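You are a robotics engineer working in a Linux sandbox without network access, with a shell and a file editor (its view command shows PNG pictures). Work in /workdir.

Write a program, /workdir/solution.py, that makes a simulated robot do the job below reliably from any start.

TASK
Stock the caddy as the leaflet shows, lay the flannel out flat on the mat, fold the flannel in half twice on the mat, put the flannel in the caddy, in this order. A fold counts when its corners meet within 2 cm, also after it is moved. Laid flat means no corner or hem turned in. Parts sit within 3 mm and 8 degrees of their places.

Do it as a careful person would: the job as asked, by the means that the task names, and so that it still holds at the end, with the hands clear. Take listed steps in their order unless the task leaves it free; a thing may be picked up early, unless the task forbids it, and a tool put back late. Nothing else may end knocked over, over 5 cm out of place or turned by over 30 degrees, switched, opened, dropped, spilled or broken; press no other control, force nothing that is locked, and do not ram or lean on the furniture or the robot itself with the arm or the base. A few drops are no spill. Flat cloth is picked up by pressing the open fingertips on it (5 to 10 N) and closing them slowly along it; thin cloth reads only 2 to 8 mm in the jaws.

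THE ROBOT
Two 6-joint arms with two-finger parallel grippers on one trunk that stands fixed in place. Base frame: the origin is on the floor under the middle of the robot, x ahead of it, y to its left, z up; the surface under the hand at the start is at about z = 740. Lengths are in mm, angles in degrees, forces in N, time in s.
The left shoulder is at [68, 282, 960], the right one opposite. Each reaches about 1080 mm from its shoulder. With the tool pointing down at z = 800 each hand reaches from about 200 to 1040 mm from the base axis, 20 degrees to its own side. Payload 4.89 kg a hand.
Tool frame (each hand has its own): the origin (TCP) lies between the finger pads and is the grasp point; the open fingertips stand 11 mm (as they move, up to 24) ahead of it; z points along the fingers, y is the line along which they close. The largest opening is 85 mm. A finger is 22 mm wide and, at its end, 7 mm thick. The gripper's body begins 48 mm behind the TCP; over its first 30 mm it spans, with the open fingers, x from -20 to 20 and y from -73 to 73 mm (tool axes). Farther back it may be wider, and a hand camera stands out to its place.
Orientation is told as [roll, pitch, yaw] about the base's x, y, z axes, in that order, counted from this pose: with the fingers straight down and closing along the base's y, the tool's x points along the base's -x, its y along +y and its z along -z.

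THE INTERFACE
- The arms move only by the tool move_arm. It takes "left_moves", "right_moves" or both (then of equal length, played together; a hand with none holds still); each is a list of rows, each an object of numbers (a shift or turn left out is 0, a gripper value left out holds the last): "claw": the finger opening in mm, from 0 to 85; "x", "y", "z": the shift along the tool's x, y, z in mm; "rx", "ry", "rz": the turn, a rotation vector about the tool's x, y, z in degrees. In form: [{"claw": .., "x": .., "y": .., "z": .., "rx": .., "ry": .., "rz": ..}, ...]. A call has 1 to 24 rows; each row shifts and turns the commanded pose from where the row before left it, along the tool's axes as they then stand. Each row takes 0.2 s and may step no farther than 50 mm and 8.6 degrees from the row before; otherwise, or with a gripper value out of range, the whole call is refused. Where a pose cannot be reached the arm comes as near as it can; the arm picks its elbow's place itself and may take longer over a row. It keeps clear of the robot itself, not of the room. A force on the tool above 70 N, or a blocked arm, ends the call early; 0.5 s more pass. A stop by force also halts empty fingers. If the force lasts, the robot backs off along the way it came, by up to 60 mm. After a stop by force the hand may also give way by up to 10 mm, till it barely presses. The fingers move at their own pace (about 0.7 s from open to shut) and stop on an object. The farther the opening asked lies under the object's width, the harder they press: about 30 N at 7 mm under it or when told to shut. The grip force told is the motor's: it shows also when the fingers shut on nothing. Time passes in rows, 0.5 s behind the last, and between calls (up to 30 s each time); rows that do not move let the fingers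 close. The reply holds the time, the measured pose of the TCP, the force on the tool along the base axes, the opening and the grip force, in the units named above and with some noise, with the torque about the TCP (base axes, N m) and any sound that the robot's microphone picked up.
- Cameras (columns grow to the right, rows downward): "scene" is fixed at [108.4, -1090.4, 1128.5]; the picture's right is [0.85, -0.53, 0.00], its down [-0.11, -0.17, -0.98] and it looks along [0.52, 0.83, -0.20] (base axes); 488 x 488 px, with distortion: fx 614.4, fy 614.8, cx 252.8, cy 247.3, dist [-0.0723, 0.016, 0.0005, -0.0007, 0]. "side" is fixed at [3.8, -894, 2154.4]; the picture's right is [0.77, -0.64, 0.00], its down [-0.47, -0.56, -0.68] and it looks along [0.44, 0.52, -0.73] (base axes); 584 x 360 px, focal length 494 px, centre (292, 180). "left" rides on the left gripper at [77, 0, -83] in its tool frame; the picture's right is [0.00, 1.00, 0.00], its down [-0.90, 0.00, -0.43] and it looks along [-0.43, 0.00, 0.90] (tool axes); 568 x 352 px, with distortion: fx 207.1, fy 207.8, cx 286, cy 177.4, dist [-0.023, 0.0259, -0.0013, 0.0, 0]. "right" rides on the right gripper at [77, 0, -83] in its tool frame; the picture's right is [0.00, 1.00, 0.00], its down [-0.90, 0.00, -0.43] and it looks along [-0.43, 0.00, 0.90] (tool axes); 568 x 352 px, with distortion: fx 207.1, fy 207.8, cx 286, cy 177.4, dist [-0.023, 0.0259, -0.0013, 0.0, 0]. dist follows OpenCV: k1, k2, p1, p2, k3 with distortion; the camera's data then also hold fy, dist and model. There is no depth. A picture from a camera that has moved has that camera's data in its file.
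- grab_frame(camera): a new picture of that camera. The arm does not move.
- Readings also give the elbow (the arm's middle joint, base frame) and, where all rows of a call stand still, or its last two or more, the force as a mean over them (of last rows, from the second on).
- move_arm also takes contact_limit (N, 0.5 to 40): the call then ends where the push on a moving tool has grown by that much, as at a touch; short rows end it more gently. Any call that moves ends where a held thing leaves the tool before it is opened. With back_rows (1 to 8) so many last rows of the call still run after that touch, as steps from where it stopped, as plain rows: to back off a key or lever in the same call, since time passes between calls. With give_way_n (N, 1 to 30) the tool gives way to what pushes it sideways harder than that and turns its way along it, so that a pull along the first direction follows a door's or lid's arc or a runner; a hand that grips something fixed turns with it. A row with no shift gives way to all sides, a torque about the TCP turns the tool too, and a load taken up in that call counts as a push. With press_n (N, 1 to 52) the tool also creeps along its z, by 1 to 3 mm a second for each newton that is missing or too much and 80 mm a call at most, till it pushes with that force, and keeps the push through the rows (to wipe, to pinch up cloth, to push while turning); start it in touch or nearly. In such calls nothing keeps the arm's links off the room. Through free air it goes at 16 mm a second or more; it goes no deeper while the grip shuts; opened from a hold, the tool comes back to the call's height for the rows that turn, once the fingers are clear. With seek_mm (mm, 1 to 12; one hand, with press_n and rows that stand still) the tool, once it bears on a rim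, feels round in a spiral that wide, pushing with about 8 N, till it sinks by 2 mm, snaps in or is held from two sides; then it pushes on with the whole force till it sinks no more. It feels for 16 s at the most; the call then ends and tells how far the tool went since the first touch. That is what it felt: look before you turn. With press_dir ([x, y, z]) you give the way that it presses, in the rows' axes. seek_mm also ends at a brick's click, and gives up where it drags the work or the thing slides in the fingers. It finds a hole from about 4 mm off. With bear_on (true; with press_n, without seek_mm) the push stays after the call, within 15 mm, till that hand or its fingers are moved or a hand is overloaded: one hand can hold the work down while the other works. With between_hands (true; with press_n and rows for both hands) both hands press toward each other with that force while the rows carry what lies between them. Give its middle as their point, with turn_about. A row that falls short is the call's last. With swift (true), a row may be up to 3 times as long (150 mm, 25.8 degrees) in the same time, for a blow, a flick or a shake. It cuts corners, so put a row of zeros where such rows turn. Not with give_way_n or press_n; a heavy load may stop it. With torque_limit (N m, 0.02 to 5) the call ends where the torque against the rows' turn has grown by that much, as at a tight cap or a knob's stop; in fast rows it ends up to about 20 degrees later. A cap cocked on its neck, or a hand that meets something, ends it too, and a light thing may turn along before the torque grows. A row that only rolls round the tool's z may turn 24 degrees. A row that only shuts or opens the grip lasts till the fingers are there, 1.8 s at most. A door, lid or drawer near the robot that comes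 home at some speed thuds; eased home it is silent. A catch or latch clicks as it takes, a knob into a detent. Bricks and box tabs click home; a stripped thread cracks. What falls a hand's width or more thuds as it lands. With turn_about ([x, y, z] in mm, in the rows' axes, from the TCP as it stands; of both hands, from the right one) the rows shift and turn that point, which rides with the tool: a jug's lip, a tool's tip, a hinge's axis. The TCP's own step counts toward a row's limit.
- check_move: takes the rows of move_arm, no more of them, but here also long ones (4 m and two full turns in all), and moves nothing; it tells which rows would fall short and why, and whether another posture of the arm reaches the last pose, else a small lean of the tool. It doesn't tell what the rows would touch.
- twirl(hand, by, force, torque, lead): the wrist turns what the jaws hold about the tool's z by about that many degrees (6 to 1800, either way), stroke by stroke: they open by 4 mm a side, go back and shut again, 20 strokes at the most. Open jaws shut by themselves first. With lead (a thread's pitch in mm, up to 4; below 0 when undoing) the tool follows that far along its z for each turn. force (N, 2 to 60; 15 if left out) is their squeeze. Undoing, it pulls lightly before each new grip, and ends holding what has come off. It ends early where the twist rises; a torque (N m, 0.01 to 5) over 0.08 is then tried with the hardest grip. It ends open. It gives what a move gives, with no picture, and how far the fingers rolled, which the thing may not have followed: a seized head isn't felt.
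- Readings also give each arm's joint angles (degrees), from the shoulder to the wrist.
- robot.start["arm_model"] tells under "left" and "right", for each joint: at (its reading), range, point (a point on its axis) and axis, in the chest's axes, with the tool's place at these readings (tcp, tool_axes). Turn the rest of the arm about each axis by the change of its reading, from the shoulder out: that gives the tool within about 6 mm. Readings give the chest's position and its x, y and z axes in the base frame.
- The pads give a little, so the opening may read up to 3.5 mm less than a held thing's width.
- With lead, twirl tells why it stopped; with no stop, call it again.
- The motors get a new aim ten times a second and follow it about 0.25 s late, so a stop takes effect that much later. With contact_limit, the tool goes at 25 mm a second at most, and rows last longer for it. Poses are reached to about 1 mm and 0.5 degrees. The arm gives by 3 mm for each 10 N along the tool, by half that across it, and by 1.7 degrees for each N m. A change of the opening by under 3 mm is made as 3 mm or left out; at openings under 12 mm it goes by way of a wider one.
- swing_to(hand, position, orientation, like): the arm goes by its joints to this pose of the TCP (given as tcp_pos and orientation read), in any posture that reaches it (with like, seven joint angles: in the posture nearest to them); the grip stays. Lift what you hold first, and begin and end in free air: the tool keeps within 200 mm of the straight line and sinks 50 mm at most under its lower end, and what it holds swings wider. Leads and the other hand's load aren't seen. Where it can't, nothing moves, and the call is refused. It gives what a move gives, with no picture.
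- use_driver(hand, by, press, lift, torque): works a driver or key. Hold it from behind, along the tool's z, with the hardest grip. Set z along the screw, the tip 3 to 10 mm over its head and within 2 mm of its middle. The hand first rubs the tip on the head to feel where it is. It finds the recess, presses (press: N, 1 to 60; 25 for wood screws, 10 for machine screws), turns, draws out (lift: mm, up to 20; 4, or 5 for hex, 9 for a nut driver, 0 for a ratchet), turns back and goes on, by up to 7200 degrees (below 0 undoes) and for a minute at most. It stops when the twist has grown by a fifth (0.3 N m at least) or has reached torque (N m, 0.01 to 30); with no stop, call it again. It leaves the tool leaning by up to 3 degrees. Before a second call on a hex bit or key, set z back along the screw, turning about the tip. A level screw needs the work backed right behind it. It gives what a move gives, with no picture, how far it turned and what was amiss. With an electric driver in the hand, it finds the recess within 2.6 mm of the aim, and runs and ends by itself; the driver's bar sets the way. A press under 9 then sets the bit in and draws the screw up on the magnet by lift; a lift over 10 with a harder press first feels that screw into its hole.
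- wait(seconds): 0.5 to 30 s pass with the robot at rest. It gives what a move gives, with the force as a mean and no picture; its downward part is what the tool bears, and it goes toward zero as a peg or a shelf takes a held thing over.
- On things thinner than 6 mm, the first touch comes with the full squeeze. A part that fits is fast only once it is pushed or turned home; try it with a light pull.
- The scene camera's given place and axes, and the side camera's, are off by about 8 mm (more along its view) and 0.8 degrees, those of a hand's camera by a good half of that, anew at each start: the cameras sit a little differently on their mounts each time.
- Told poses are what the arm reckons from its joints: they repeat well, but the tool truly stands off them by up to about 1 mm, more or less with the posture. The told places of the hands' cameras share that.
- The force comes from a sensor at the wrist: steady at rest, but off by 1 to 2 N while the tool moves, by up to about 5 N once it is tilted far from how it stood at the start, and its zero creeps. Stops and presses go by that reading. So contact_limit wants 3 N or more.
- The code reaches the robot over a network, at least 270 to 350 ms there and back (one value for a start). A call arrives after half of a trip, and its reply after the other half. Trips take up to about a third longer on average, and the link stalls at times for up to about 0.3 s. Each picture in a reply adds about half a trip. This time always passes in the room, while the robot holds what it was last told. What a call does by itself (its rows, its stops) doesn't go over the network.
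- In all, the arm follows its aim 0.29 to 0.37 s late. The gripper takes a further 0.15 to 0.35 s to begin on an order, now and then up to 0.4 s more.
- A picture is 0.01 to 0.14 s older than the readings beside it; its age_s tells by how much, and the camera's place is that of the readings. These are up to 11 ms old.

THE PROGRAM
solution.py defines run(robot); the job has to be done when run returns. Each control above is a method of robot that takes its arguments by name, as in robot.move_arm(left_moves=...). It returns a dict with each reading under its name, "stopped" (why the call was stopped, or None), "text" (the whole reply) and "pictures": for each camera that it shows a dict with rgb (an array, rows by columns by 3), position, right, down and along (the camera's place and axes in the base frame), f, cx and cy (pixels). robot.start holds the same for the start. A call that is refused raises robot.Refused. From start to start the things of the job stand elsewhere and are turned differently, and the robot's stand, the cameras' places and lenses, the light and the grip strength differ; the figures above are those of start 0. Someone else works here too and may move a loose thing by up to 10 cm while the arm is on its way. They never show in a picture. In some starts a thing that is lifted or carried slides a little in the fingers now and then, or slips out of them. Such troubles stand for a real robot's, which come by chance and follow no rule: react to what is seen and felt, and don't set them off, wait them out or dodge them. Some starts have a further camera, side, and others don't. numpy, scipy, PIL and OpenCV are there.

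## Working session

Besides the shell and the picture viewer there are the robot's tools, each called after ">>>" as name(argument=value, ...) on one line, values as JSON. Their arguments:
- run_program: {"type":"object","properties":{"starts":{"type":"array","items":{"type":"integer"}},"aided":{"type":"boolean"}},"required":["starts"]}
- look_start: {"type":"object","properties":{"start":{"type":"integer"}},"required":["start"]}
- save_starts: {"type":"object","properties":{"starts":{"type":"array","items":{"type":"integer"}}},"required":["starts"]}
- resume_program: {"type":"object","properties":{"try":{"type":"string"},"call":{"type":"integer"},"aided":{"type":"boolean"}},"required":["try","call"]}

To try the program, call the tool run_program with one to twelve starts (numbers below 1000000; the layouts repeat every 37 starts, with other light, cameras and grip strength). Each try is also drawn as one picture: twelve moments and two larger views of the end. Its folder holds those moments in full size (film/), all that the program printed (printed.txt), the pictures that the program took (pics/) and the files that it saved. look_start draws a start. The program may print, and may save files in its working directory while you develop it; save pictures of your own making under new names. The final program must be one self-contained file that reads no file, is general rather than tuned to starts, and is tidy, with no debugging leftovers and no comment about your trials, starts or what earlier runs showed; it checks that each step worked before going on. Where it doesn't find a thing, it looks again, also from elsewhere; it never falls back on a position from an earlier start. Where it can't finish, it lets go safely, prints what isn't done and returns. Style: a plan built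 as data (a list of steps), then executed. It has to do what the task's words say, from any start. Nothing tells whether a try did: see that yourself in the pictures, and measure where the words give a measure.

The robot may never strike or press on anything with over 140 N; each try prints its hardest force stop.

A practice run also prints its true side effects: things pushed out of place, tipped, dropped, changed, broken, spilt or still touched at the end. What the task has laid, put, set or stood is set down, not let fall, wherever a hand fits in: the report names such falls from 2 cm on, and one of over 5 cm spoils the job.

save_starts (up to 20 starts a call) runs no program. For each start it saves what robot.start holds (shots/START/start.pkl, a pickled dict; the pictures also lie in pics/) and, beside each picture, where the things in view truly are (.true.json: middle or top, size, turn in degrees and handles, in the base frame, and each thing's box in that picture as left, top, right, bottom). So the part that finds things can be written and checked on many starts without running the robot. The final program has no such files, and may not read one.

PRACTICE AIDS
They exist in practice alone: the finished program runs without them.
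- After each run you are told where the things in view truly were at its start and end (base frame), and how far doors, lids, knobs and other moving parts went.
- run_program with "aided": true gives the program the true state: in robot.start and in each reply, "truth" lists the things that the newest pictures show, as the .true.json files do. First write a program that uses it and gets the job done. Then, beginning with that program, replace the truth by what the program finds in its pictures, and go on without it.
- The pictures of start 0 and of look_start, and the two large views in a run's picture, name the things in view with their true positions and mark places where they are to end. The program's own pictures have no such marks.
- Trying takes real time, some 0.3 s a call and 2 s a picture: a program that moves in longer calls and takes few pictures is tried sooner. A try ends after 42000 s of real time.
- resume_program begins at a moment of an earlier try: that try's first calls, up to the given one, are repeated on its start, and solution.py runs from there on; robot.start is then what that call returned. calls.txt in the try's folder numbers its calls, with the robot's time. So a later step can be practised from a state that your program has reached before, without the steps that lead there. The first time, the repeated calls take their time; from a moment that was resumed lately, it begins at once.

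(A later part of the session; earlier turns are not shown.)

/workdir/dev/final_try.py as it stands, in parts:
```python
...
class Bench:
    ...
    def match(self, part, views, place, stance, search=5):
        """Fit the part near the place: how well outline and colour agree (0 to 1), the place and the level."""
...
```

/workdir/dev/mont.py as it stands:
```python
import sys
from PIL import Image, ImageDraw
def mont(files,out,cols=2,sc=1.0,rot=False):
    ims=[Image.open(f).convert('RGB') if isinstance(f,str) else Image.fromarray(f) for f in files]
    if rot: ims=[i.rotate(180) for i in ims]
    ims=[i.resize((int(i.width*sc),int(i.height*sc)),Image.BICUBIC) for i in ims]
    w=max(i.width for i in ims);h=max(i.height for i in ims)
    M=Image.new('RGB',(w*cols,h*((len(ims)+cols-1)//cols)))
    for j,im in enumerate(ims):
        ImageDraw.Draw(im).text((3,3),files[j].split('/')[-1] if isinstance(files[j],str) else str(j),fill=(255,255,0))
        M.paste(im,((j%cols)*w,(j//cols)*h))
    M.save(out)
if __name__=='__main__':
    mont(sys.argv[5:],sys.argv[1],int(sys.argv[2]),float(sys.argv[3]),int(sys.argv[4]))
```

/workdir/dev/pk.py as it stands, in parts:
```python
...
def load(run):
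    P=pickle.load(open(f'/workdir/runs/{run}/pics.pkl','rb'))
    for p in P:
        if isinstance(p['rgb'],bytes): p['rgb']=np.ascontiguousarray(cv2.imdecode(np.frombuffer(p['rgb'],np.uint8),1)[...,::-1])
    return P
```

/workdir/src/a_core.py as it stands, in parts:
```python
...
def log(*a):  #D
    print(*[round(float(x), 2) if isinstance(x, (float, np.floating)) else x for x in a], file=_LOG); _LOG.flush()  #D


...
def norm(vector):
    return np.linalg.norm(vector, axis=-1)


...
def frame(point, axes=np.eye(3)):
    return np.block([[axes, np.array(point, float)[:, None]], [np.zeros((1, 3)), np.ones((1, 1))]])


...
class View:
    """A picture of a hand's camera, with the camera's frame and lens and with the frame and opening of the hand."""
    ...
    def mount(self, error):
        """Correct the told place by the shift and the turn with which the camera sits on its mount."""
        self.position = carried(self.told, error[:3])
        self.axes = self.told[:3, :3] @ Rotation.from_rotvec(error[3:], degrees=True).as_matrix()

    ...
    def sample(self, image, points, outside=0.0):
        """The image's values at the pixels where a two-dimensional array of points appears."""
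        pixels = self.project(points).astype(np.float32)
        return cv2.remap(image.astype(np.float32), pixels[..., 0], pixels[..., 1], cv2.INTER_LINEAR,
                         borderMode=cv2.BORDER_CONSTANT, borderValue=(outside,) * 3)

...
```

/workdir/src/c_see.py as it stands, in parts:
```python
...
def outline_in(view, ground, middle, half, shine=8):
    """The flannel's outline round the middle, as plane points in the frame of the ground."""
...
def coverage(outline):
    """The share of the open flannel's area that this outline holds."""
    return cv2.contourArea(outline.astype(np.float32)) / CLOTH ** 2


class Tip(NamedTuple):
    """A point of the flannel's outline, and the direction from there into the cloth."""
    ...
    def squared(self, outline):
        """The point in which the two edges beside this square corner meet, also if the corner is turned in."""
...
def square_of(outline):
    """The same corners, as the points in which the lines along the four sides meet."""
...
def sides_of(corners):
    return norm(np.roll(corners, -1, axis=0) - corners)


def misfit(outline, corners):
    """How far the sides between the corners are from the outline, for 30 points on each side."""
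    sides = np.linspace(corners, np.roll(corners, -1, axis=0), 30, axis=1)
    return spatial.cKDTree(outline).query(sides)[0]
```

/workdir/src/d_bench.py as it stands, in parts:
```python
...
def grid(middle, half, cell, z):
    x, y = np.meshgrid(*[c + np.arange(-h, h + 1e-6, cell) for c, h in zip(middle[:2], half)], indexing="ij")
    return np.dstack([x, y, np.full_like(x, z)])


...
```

View /workdir/v/a.png

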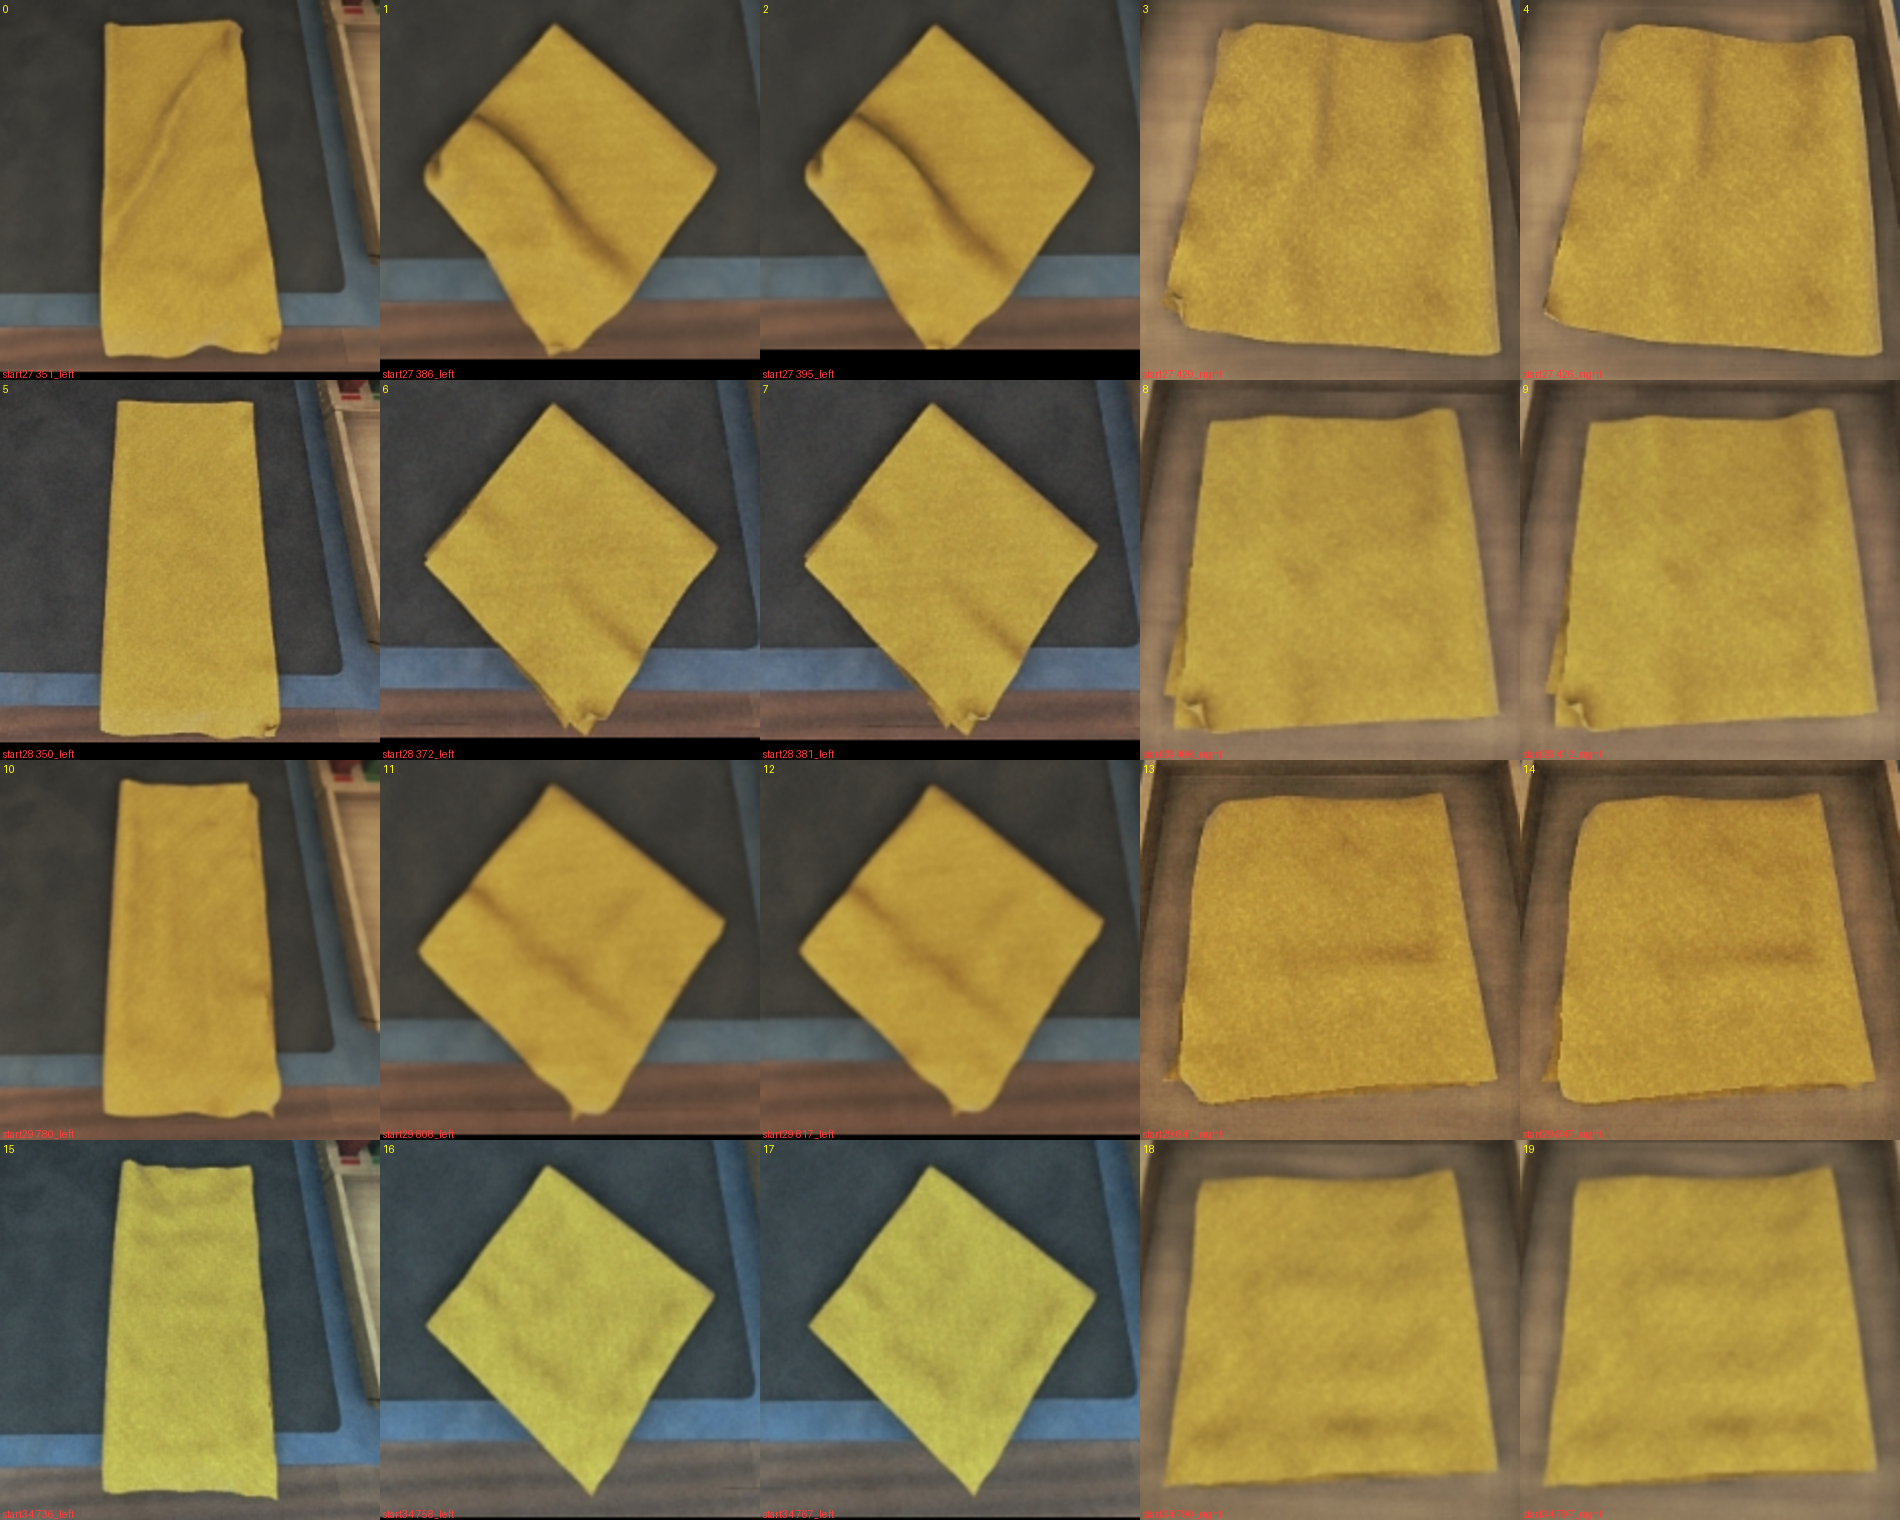

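```bash
cd /workdir; cat > dev/pi.py <<'EOF'
# list pictures with robot time, the step printed at that time, and camera place
import sys,glob,json,re,numpy as np
run=sys.argv[1]; t0=float(sys.argv[2]) if len(sys.argv)>2 else 0
calls=[l.split() for l in open(f'/workdir/runs/{run}/calls.txt')]
G=[float(c[1]) for c in calls if c[3]=='grab_frame']
F=[f for f in sorted(glob.glob(f'/workdir/runs/{run}/pics/*.json'),key=lambda f:int(f.split('/')[-1].split('_')[0])) if not f.split('/')[-1].startswith('000')]
ev=[(float(l.split()[0])+0.6,'## '+l.strip()) for l in open(f'/workdir/runs/{run}/printed.txt') if re.match(r'\s*\d+ s ',l)]
assert len(G)==len(F),(len(G),len(F))
for t,f in zip(G,F):
    d=json.load(open(f)); ev.append((t,f.split('/')[-1][:-5].replace('_left','L').replace('_right','R')+'(z%d)'%d['position'][2]))
out=''
for t,s in sorted(ev):
    if t>=t0: out+=('\n'+s+': ' if s.startswith('##') else ' '+s)
print(run,out)
EOF
python dev/pi.py 059_start27 420; python dev/pi.py 059_start28 450;  python dev/pi.py 059_start29 1380; python dev/pi.py 059_start34 1370
```

```text
059_start27  240L(z1182)
## 428 s  flannel: fling:  246L(z933) 253L(z934) 274L(z1185)
## 497 s  flannel: brush corners:  280L(z1183)
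## 512 s  flannel: iron corners:  297L(z1180)
## 545 s  fold the flannel in half:  304L(z933) 310L(z933) 317L(z932) 323L(z932) 338R(z853) 339L(z870) 344R(z853) 345L(z868) 351L(z1185)
## 656 s  fold the flannel in half again:  353L(z934) 367R(z854) 368L(z930) 373R(z854) 374L(z930) 379R(z855) 380L(z930)
## 733 s  see where the caddy stands:  386L(z1185) 389L(z1003) 391L(z1003) 393L(z1002)
## 747 s  put the flannel in the caddy:  395L(z1184) 420R(z1024)
## 832 s  take the hands clear:  426R(z1025)
059_start28 
## 457 s  flannel: fling:  256L(z1184) 262L(z933) 269L(z932) 289L(z1186)
## 527 s  flannel: brush corners:  298L(z1184)
## 549 s  flannel: iron corners:  315L(z1180)
## 582 s  fold the flannel in half:  322L(z934) 328L(z933) 343R(z850) 344L(z870) 350L(z1184)
## 652 s  fold the flannel in half again:  352L(z934) 366R(z855) 367L(z929)
## 698 s  see where the caddy stands:  372L(z1184) 375R(z1003) 377R(z1002)
## 712 s  put the flannel in the caddy:  379R(z1002) 381L(z1185) 406R(z1024) 412R(z1020)
## 793 s  take the hands clear: 
059_start29  681L(z1183)
## 1381 s  flannel: fling:  688L(z932) 694L(z933)
## 1449 s  flannel: brush corners:  714L(z1185) 721L(z1185)
## 1466 s  flannel: iron corners:  741L(z1182)
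## 1508 s  fold the flannel in half:  747L(z933) 753L(z933) 768R(z850) 769L(z868) 774R(z853) 775L(z870)
## 1592 s  fold the flannel in half again:  780L(z1185) 782L(z933) 796R(z854) 797L(z930) 802R(z855) 803L(z930) 808L(z1185)
## 1649 s  see where the caddy stands:  811R(z1004) 813R(z1002) 815R(z1002)
## 1662 s  put the flannel in the caddy:  817L(z1185) 841R(z1024) 847R(z1021)
## 1740 s  take the hands clear: 
059_start34  642L(z1183)
## 1372 s  flannel: fling:  648L(z934) 655L(z933) 674L(z1185)
## 1441 s  flannel: brush corners:  680L(z1185)
## 1459 s  flannel: iron corners:  697L(z1180)
## 1493 s  fold the flannel in half:  703L(z932) 709L(z933) 724R(z849) 725L(z869) 730R(z852) 731L(z869) 736L(z1184)
## 1578 s  fold the flannel in half again:  738L(z934) 751R(z855) 752L(z929) 758L(z1184)
## 1626 s  see where the caddy stands:  761R(z1002) 763R(z1003) 765R(z1002)
## 1640 s  put the flannel in the caddy:  767L(z1185) 790R(z1022)
## 1719 s  take the hands clear:  797R(z1025)
```

```bash
cd /workdir; python dev/fv.py 5 380 059_start27:297,304,323,351,353 059_start28:315,322,328,350,352 059_start29:741,747,753,780,782 059_start34:697,703,709,736,738
```

```text
(no output)
```

View /workdir/v/a.png

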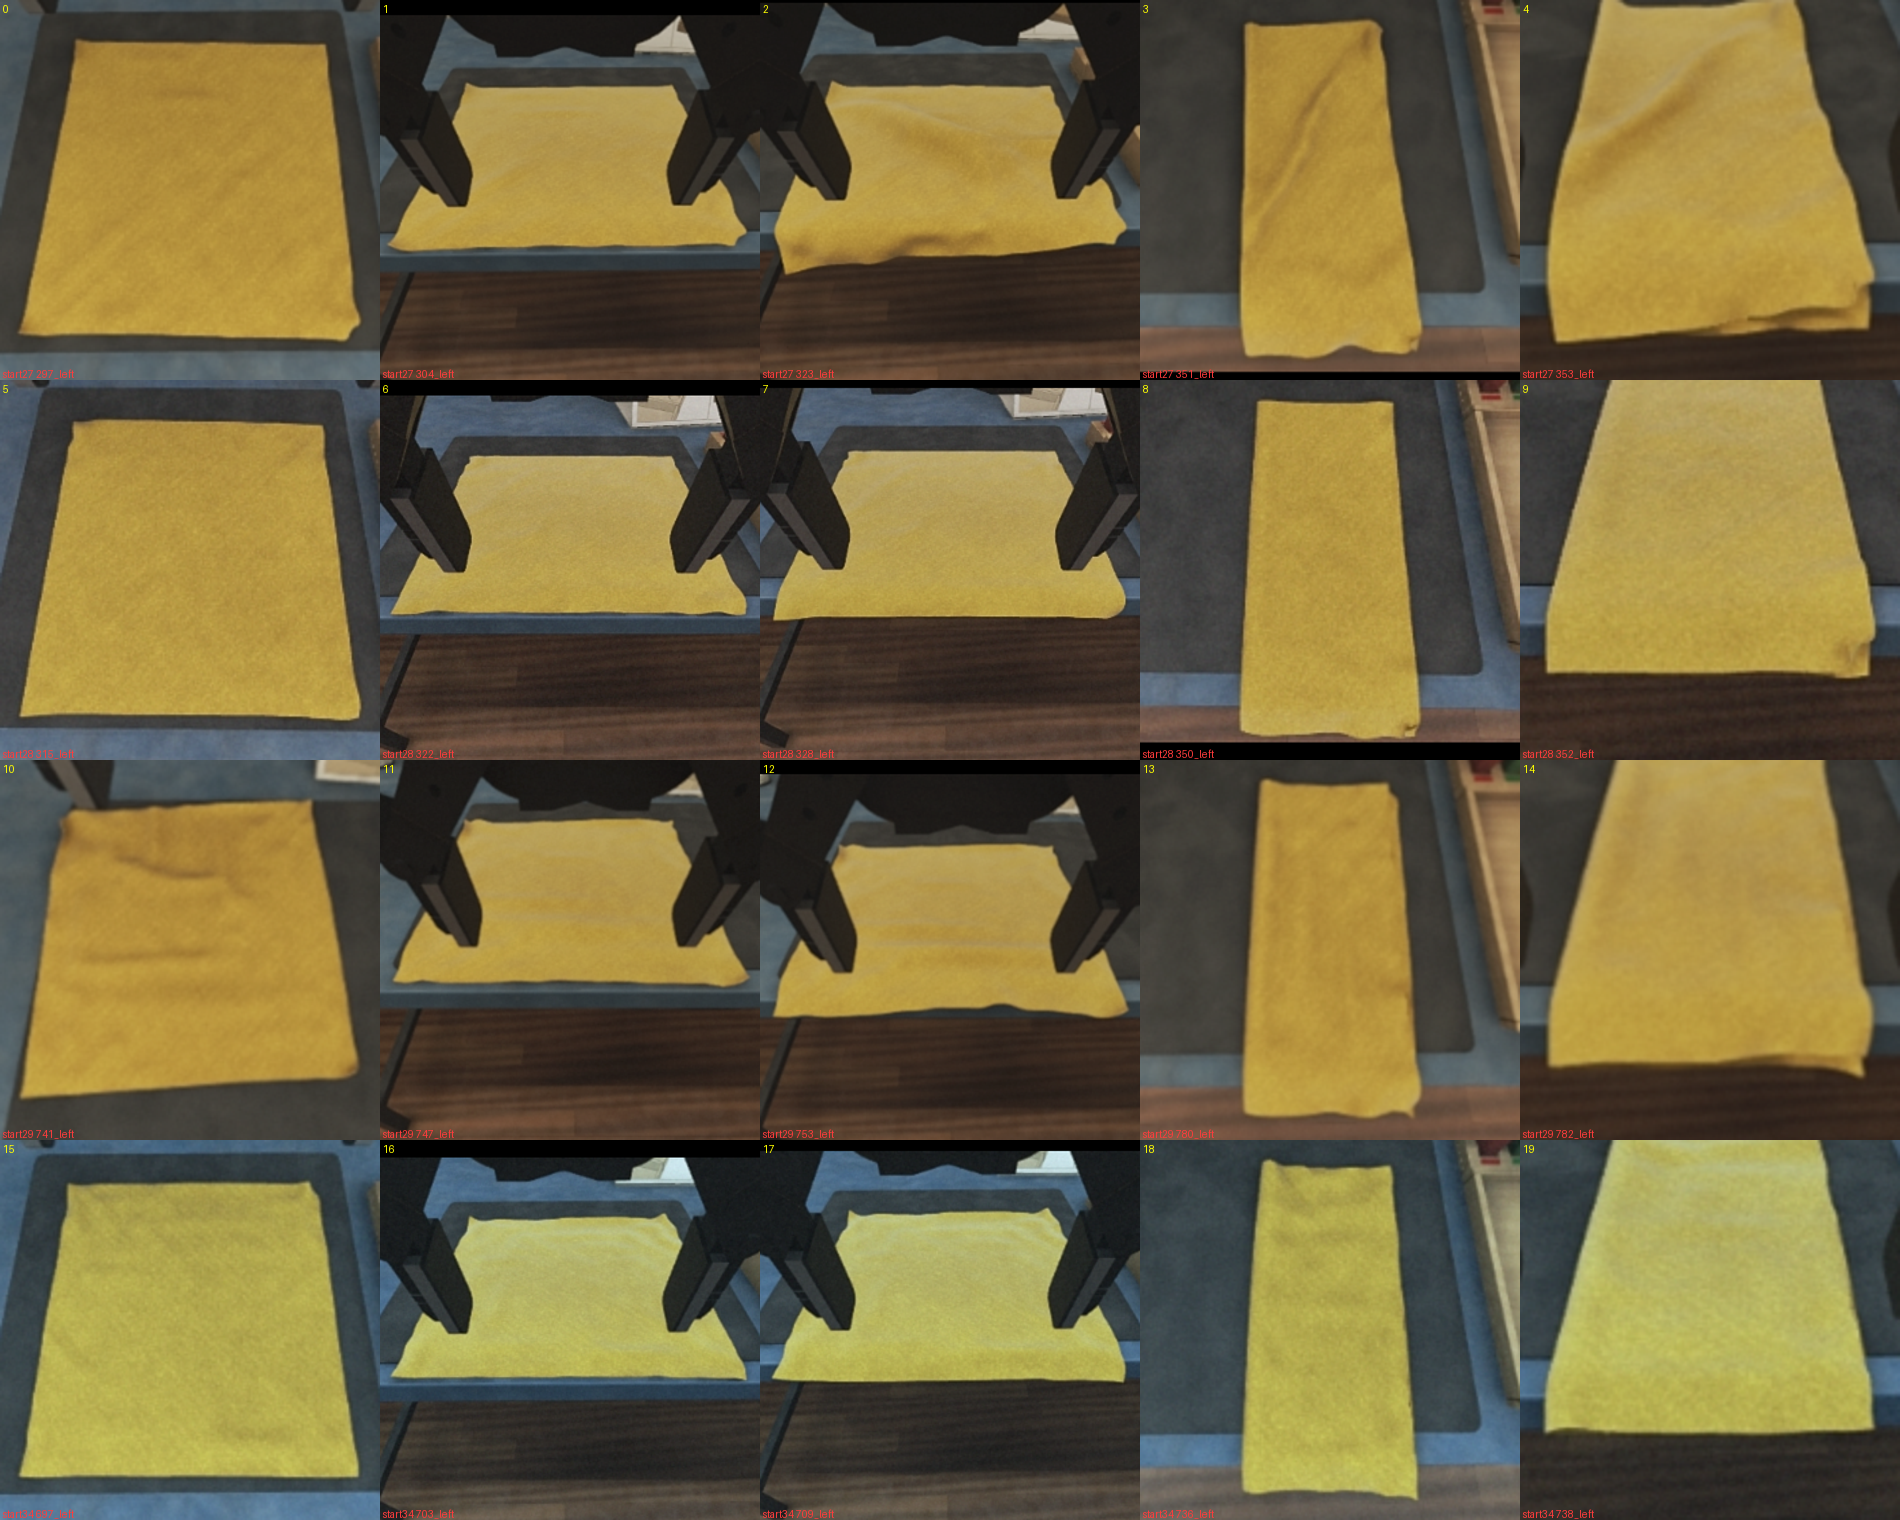

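```bash
cd /workdir; cat dev/log.txt | head -20; cat > dev/lb.py <<'EOF'
import sys,re,glob,numpy as np
for f in sorted(sum([glob.glob(f'/workdir/runs/{r}_start*/log.txt') for r in sys.argv[1:]],[])):
    L=open(f).read().split('\n'); ops=[]; pic=None; prev=None; out=[]
    for l in L:
        if l.startswith('   pic') and '[[' in l: pic=(l.split()[1],np.array(eval(l[l.index('[['):l.index(']]')+2]),float))
        if l.startswith(('BRUSH','IRON','LAY')): ops.append(l.split()[0][0]+l.split()[1][:1])
        if l.startswith('FLAT?'):
            g=np.array(re.findall(r'\[([^\]]*)\]',l)[-1].split(),float); c=pic[1]; m=c.mean(0)
            c=c[[np.argmax((c-m)[:,:2]@[np.cos(a),np.sin(a)]) for a in np.radians([225,315,45,135])]]
            out.append(f"  p{pic[0]:3} {' '.join(ops[-5:]):16} gap {' '.join('%4.1f'%x for x in g)}  z {' '.join('%3d'%(x-743) for x in c[:,2])}  diag {np.linalg.norm((c[0]-c[2])[:2])-438.4:.0f} {np.linalg.norm((c[1]-c[3])[:2])-438.4:.0f}"); ops=[]
    if any(' I' in o or ' B' in o for o in out): print(f.split('/')[-2]); print('\n'.join(out))
EOF
python dev/lb.py 058 056
```

```text
056_start1
  p16  Lt Le Lf         gap  3.3  5.6  4.4  0.9  z   0   0   0   9  diag 4 1
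  p17  I0 I1 I2 I3      gap  3.3  5.8  4.0  0.3  z   0   0   0   6  diag 4 5
056_start13
  p19  Lt Le Le Lf      gap  0.6 12.9  4.7  0.8  z   4  13   0   7  diag 13 -13
  p20  B1               gap  0.1  8.6  3.3  1.1  z   4  14   0   7  diag 13 -7
  p21  I0 I2 I3         gap  0.5 10.6  1.4  0.5  z   3  14   0   7  diag 13 -7
056_start14
  p26  Lt Le Lt Le Lf   gap  2.3  6.4  1.2  0.6  z   0   0   4   6  diag 10 6
  p27  B1               gap  1.6  5.3  2.7  0.9  z   0   0   4   6  diag 10 6
  p28  I0 I1 I2 I3      gap  1.9  3.0  1.0  0.8  z   0   0   3   3  diag 10 7
056_start15
  p16  Lt Le Lf         gap  1.9  3.6  3.5  0.6  z   1  15   0   4  diag 4 1
  p17  I0 I1 I2 I3      gap  2.3  2.2  4.0  0.8  z   1  13   0   3  diag 5 4
056_start24
  p21  Lt Le Le Lf      gap  0.3  1.0  1.2  1.3  z   1  16   1   6  diag 10 -2
  p22  I0 I1 I2 I3      gap  0.7  1.7  2.3  1.1  z   0  10   0   6  diag 10 2
056_start3
  p16  Lt Le Lf         gap  2.9  3.0  9.3  2.9  z   3   3   0   4  diag -2 7
  p17  B2               gap  4.5  2.7  9.5  2.5  z   3   3   0   4  diag -1 7
  p18  I0 I1 I3         gap  3.6  3.9 10.6  3.0  z   3   1   0   3  diag -1 6
056_start5
  p19  Lt Le Le Lf      gap  1.8  2.6  3.2  1.9  z   8  16   0   7  diag 6 -1
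  p20  I0 I1 I2 I3      gap  2.3  0.7  3.9  1.8  z   8   4   0   7  diag 8 5
056_start6
  p20  Lt Le Le Lf      gap  1.4  1.7  5.4  0.8  z   1  18   1   3  diag 10 1
  p21  I0 I1 I2 I3      gap  1.3  0.4  7.8  0.9  z   2   9   1   3  diag 11 6
056_start8
  p14  Lt Le Lf         gap  0.7  2.5  6.7  1.2  z   1   4   0   5  diag 6 9
  p15  B2               gap  1.9  3.3  3.4  1.4  z   1   4   0   5  diag 6 9
  p16  I0 I1 I2 I3      gap  1.6  2.7  5.8  1.2  z   1   3   0   1  diag 7 10
056_start9
  p18  Lt Le Lf         gap  2.3  1.8  1.2  2.6  z   1   6   6   1  diag 7 7
  p19  I0 I1 I2 I3      gap  2.6  3.6  1.0  2.2  z   1   5   3   0  diag 8 8
058_start40
  p31  Lt Le Lf         gap  0.3  0.3  4.6  1.7  z   1   7   0   5  diag 5 7
  p32  I0 I1 I2 I3      gap  1.6  1.0  3.9  2.4  z   0   3   0   4  diag 6 8
058_start43
  p32  Lt Le Lf         gap  7.2  1.5  0.3  0.6  z   0   4   9   0  diag -8 9
  p33  B0               gap  6.7  1.9  1.3  1.4  z   0   4   9   0  diag -8 9
  p34  I0 I1 I2 I3      gap  6.4  2.7  4.6  1.2  z   0   2   1   0  diag -8 10
058_start45
  p29  Lt Le Lf         gap  2.4  0.8  7.0  1.1  z   0   5   0   4  diag 4 8
  p30  B2               gap  2.4  0.8  8.3  1.5  z   0   5   0   4  diag 4 8
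  p31  I0 I1 I3         gap  1.9  3.2  7.0  2.2  z   0   2   0   3  diag 4 8
058_start46
  p35  Lt Le Lf         gap  1.5  6.7  1.8  2.2  z   0  21   0   3  diag 9 -13
  p36  B1               gap  5.7  2.0  4.1  7.3  z   0  10   0   3  diag -10 -8
  p47  Le Lf            gap  9.0  0.5  3.2  0.8  z   0   5   6   5  diag -8 11
  p48  B0               gap  9.0  0.7  2.2  1.0  z   0   5   6   5  diag -8 11
058_start50
  p31  Lt Le Le Lf      gap  2.0 27.8 11.3  0.6  z   1   1   1   0  diag -42 -42
  p41  Le Lf            gap  2.2  2.8  1.0  2.2  z   1   6  10   3  diag 6 8
  p42  I0 I1 I2 I3      gap  2.2  1.5  0.4  2.2  z   1   5   6   3  diag 8 9
058_start58
  p31  Lt Le Le Lf      gap  1.3  8.8  7.3  1.3  z   5   0   0   7  diag 4 -25
  p43  Le Lf            gap  0.9  0.4  4.2  2.9  z   1   1   0   0  diag 6 11
  p44  I0 I1 I2 I3      gap  0.4  2.3  4.4  2.7  z   0   1   0   0  diag 6 11
058_start59
  p30  Lt Le Lf         gap  4.8  4.7  2.8  1.6  z   0   0   0   3  diag -4 9
  p31  I0 I1 I2 I3      gap  1.1  4.0  3.2  1.5  z   0   0   0   3  diag 3 10
058_start61
  p33  Lt Le Le Lf      gap  1.4  0.7  6.5  2.1  z   0  18   7   0  diag 2 -2
  p34  B2               gap  1.5  1.4  5.5  2.8  z   0  18   7   0  diag 2 -2
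  p35  I0 I1 I2 I3      gap  1.1  0.8  6.8  3.0  z   0  12   6   0  diag 4 3
058_start63
  p31  Lt Le Lf         gap  7.9  2.6  0.8  1.1  z   7  13   8   5  diag -12 2
  p32  B0               gap  8.5  2.4  2.9  1.1  z   7  13   8   5  diag -12 2
  p33  I1 I2 I3         gap  8.2  2.8  0.3  0.8  z   7  12   8   4  diag -12 4
```

```bash
cd /workdir; cat dev/lib.py dev/pk.py | head -60; cat > dev/u1.py <<'EOF'
# rectified final tray pictures with the true corners
from lib import *
import numpy as np, glob, json, re, pickle, cv2
from PIL import Image, ImageDraw
from mont import mont
import pk
g=load('src/a_core.py','src/b_fit.py','src/d_bench.py','src/c_see.py'); globals().update(g); g['log']=lambda *a: None
C={27:[[656,114,750],[665,132,761],[666,137,749],[661,119,749]],
28:[[655,-16,750],[666,-27,761],[656,-14,753],[669,-6,751]],
29:[[666,47,753],[660,35,751],[655,28,749],[657,29,753]],
30:[[651,90,756],[654,79,749],[656,95,752],[650,84,747]],
31:[[653,42,752],[656,38,758],[649,33,760],[652,38,752]],
32:[[744,32,754],[759,40,750],[749,33,751],[751,31,757]],
33:[[653,32,749],[659,36,753],[655,32,758],[651,32,747]],
34:[[653,37,761],[666,22,751],[664,40,747],[651,25,750]],
35:[[702,-5,750],[698,-14,747],[697,-13,756],[697,-12,754]],
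36:[[647,-67,751],[654,-65,759],[647,-62,755],[654,-59,752]]}
def pics(run): return sorted(glob.glob(f'/workdir/runs/{run}/pics/*.png'),key=lambda f:int(f.split('/')[-1].split('_')[0]))
def view_of(f):
    d=json.load(open(f[:-4]+'.json')); d['rgb']=np.array(Image.open(f).convert('RGB')); return View(d,'right',np.eye(4),85)
def cases():
    for s,c in C.items(): yield s,view_of(pics(f'059_start{s}')[-1]),np.array(c,float)
    for s in (43,45,50,58,59,61,63):
        P=[p for p in pk.load(f'058_start{s}') if p['cam']=='right'][-1]; v=View(P,'right',P['tool'],85); v.mount(P['mount'])
        yield s,v,np.array([t for t in P['truth'] if t['name']=='flannel'][0]['own_corners'],float)
if __name__=='__main__':
    ims=[]
    for s,v,c in cases():
        m=c.mean(0)[:2]; o=outline_in(v,frame((0,0,749)),m+(75,-75),130,1); q=square_of(o); mis=misfit(o,q)
        tip=Tip(q[3],-45.0); sq=tip.squared(o)
        D=max(norm(a-b) for a in c for b in c)
        print(s,'true %.0f'%D,'sides',sides_of(q),'gap %.1f'%mis[3,0],'sqgap %.1f'%norm(o-sq).min(),'diag %.1f'%(norm(q[3]-q[1])),'%.1f'%norm(q[0]-q[2]),'sq-q',sq-q[3],'area %.3f'%coverage(o))
        pts=grid(m+(20,-20),(50,50),1/3,752)[::-1,::-1]; im=v.sample(v.rgb,pts); im=np.clip(im*190/np.percentile(im[...,0],90),0,255).astype(np.uint8)
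        I=Image.fromarray(im); d=ImageDraw.Draw(I); P=lambda p:((m[1]+30-p[1])*3,(m[0]+70-p[0])*3)
        for p in o: d.point(P(p),fill=(0,255,255))
        for p in c: x,y=P(p); d.ellipse((x-3,y-3,x+3,y+3),outline=(255,0,0)); d.text((x+4,y-4),'%d'%(p[2]-746),fill=(255,255,255))
        d.line([P(q[2]),P(q[3]),P(q[0])],fill=(0,0,255)); d.text((200,5),f'{s}: {D:.0f}',fill=(0,0,0)); ims.append(np.array(I))
    mont(ims,'/workdir/v/a.png',6,1)
EOF
cd dev; python u1.py
```

```text
import os,sys,pickle
sys.path.insert(0,'/workdir/dev')
from mont import mont
def load(*files):
    g={}
    cwd=os.getcwd(); os.chdir('/tmp')
    exec(compile("\n".join(open('/workdir/'+f).read() for f in files),'sol','exec'),g)
    os.chdir(cwd)
    return g
def pics(run): return pickle.load(open(f'/workdir/runs/{run}/pics.pkl','rb'))
def corners(p):
    import numpy as np
    return np.array([t for t in p['truth'] if t['name']=='flannel'][0]['own_corners'])
def view(g,p):
    r=g['Rig'].__new__(g['Rig']); r.reading=p['reading']; h=p['cam'] if p['cam'] in ('left','right') else 'left'
    v=g['View'](p,h,p['tool'] if 'tool' in p else r.tool(h),r.opening(h))
    if p.get('mount') is not None: v.mount(p['mount'])
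    return v
def true(P):
    T={}
    for p in P:
        for t in p['truth'] or []: T.setdefault(t['name'],[]); (t not in T[t['name']]) and T[t['name']].append(t)
    return T
import pickle, numpy as np, cv2
def load(run):
    P=pickle.load(open(f'/workdir/runs/{run}/pics.pkl','rb'))
    for p in P:
        if isinstance(p['rgb'],bytes): p['rgb']=np.ascontiguousarray(cv2.imdecode(np.frombuffer(p['rgb'],np.uint8),1)[...,::-1])
    return P
27 true 25 sides [157.2 159.7 173.1 168.9] gap 8.9 sqgap 7.8 diag 231.5 234.1 sq-q [-1.1 -3.1] area 0.281
28 true 23 sides [155.6 152.9 168.3 160. ] gap 6.3 sqgap 5.0 diag 225.6 224.5 sq-q [2.  0.1] area 0.263
29 true 22 sides [155.6 158.4 171.1 162.8] gap 9.1 sqgap 9.1 diag 224.1 233.6 sq-q [2.2 2.4] area 0.269
30 true 16 sides [155.6 158.7 159.2 159.4] gap 7.6 sqgap 6.3 diag 227.9 219.5 sq-q [2.5 1.1] area 0.260
31 true 13 sides [153.5 152.5 172.8 164.3] gap 7.9 sqgap 4.5 diag 227.9 226.3 sq-q [ 3.3 -1.1] area 0.265
32 true 17 sides [159.4 154.8 153.3 161.2] gap 8.5 sqgap 7.0 diag 232.7 211.3 sq-q [ 4. -1.] area 0.255
33 true 12 sides [162.  165.9 169.8 169.3] gap 5.0 sqgap 6.4 diag 235.4 236.1 sq-q [4.6 4.5] area 0.291
34 true 22 sides [150.8 160.  162.3 159.6] gap 2.1 sqgap 2.2 diag 221.4 225.8 sq-q [1.5 1.6] area 0.261
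35 true 11 sides [163.  164.3 162.4 164.8] gap 3.6 sqgap 4.5 diag 231.6 231.2 sq-q [0.7 1.6] area 0.279
36 true 11 sides [158.6 155.4 150.  159. ] gap 2.7 sqgap 3.6 diag 225.4 214.9 sq-q [3.8 3. ] area 0.252
43 true 16 sides [153.9 157.7 169.6 163.2] gap 6.7 sqgap 5.7 diag 223.8 231.5 sq-q [3.2 1.8] area 0.267
45 true 15 sides [156.8 158.8 158.2 163.7] gap 6.6 sqgap 6.1 diag 226.1 224.7 sq-q [2.1 0.2] area 0.264
50 true 10 sides [156.7 158.3 168.8 161.7] gap 4.4 sqgap 3.6 diag 225.7 230.5 sq-q [2.3 1. ] area 0.271
58 true 14 sides [155.1 157.9 167.6 161.5] gap 5.7 sqgap 4.5 diag 225.2 228.6 sq-q [3.7 2.7] area 0.265
59 true 19 sides [157.6 153.9 159.6 158.9] gap 4.4 sqgap 4.2 diag 224.4 221.1 sq-q [2.9 3.1] area 0.257
61 true 15 sides [156.8 159.1 161.  160.6] gap 4.1 sqgap 2.8 diag 226.1 224.6 sq-q [4.  3.1] area 0.264
63 true 14 sides [157.7 154.2 163.3 165. ] gap 9.0 sqgap 6.4 diag 230.0 222.5 sq-q [ 2.  -1.7] area 0.264
```

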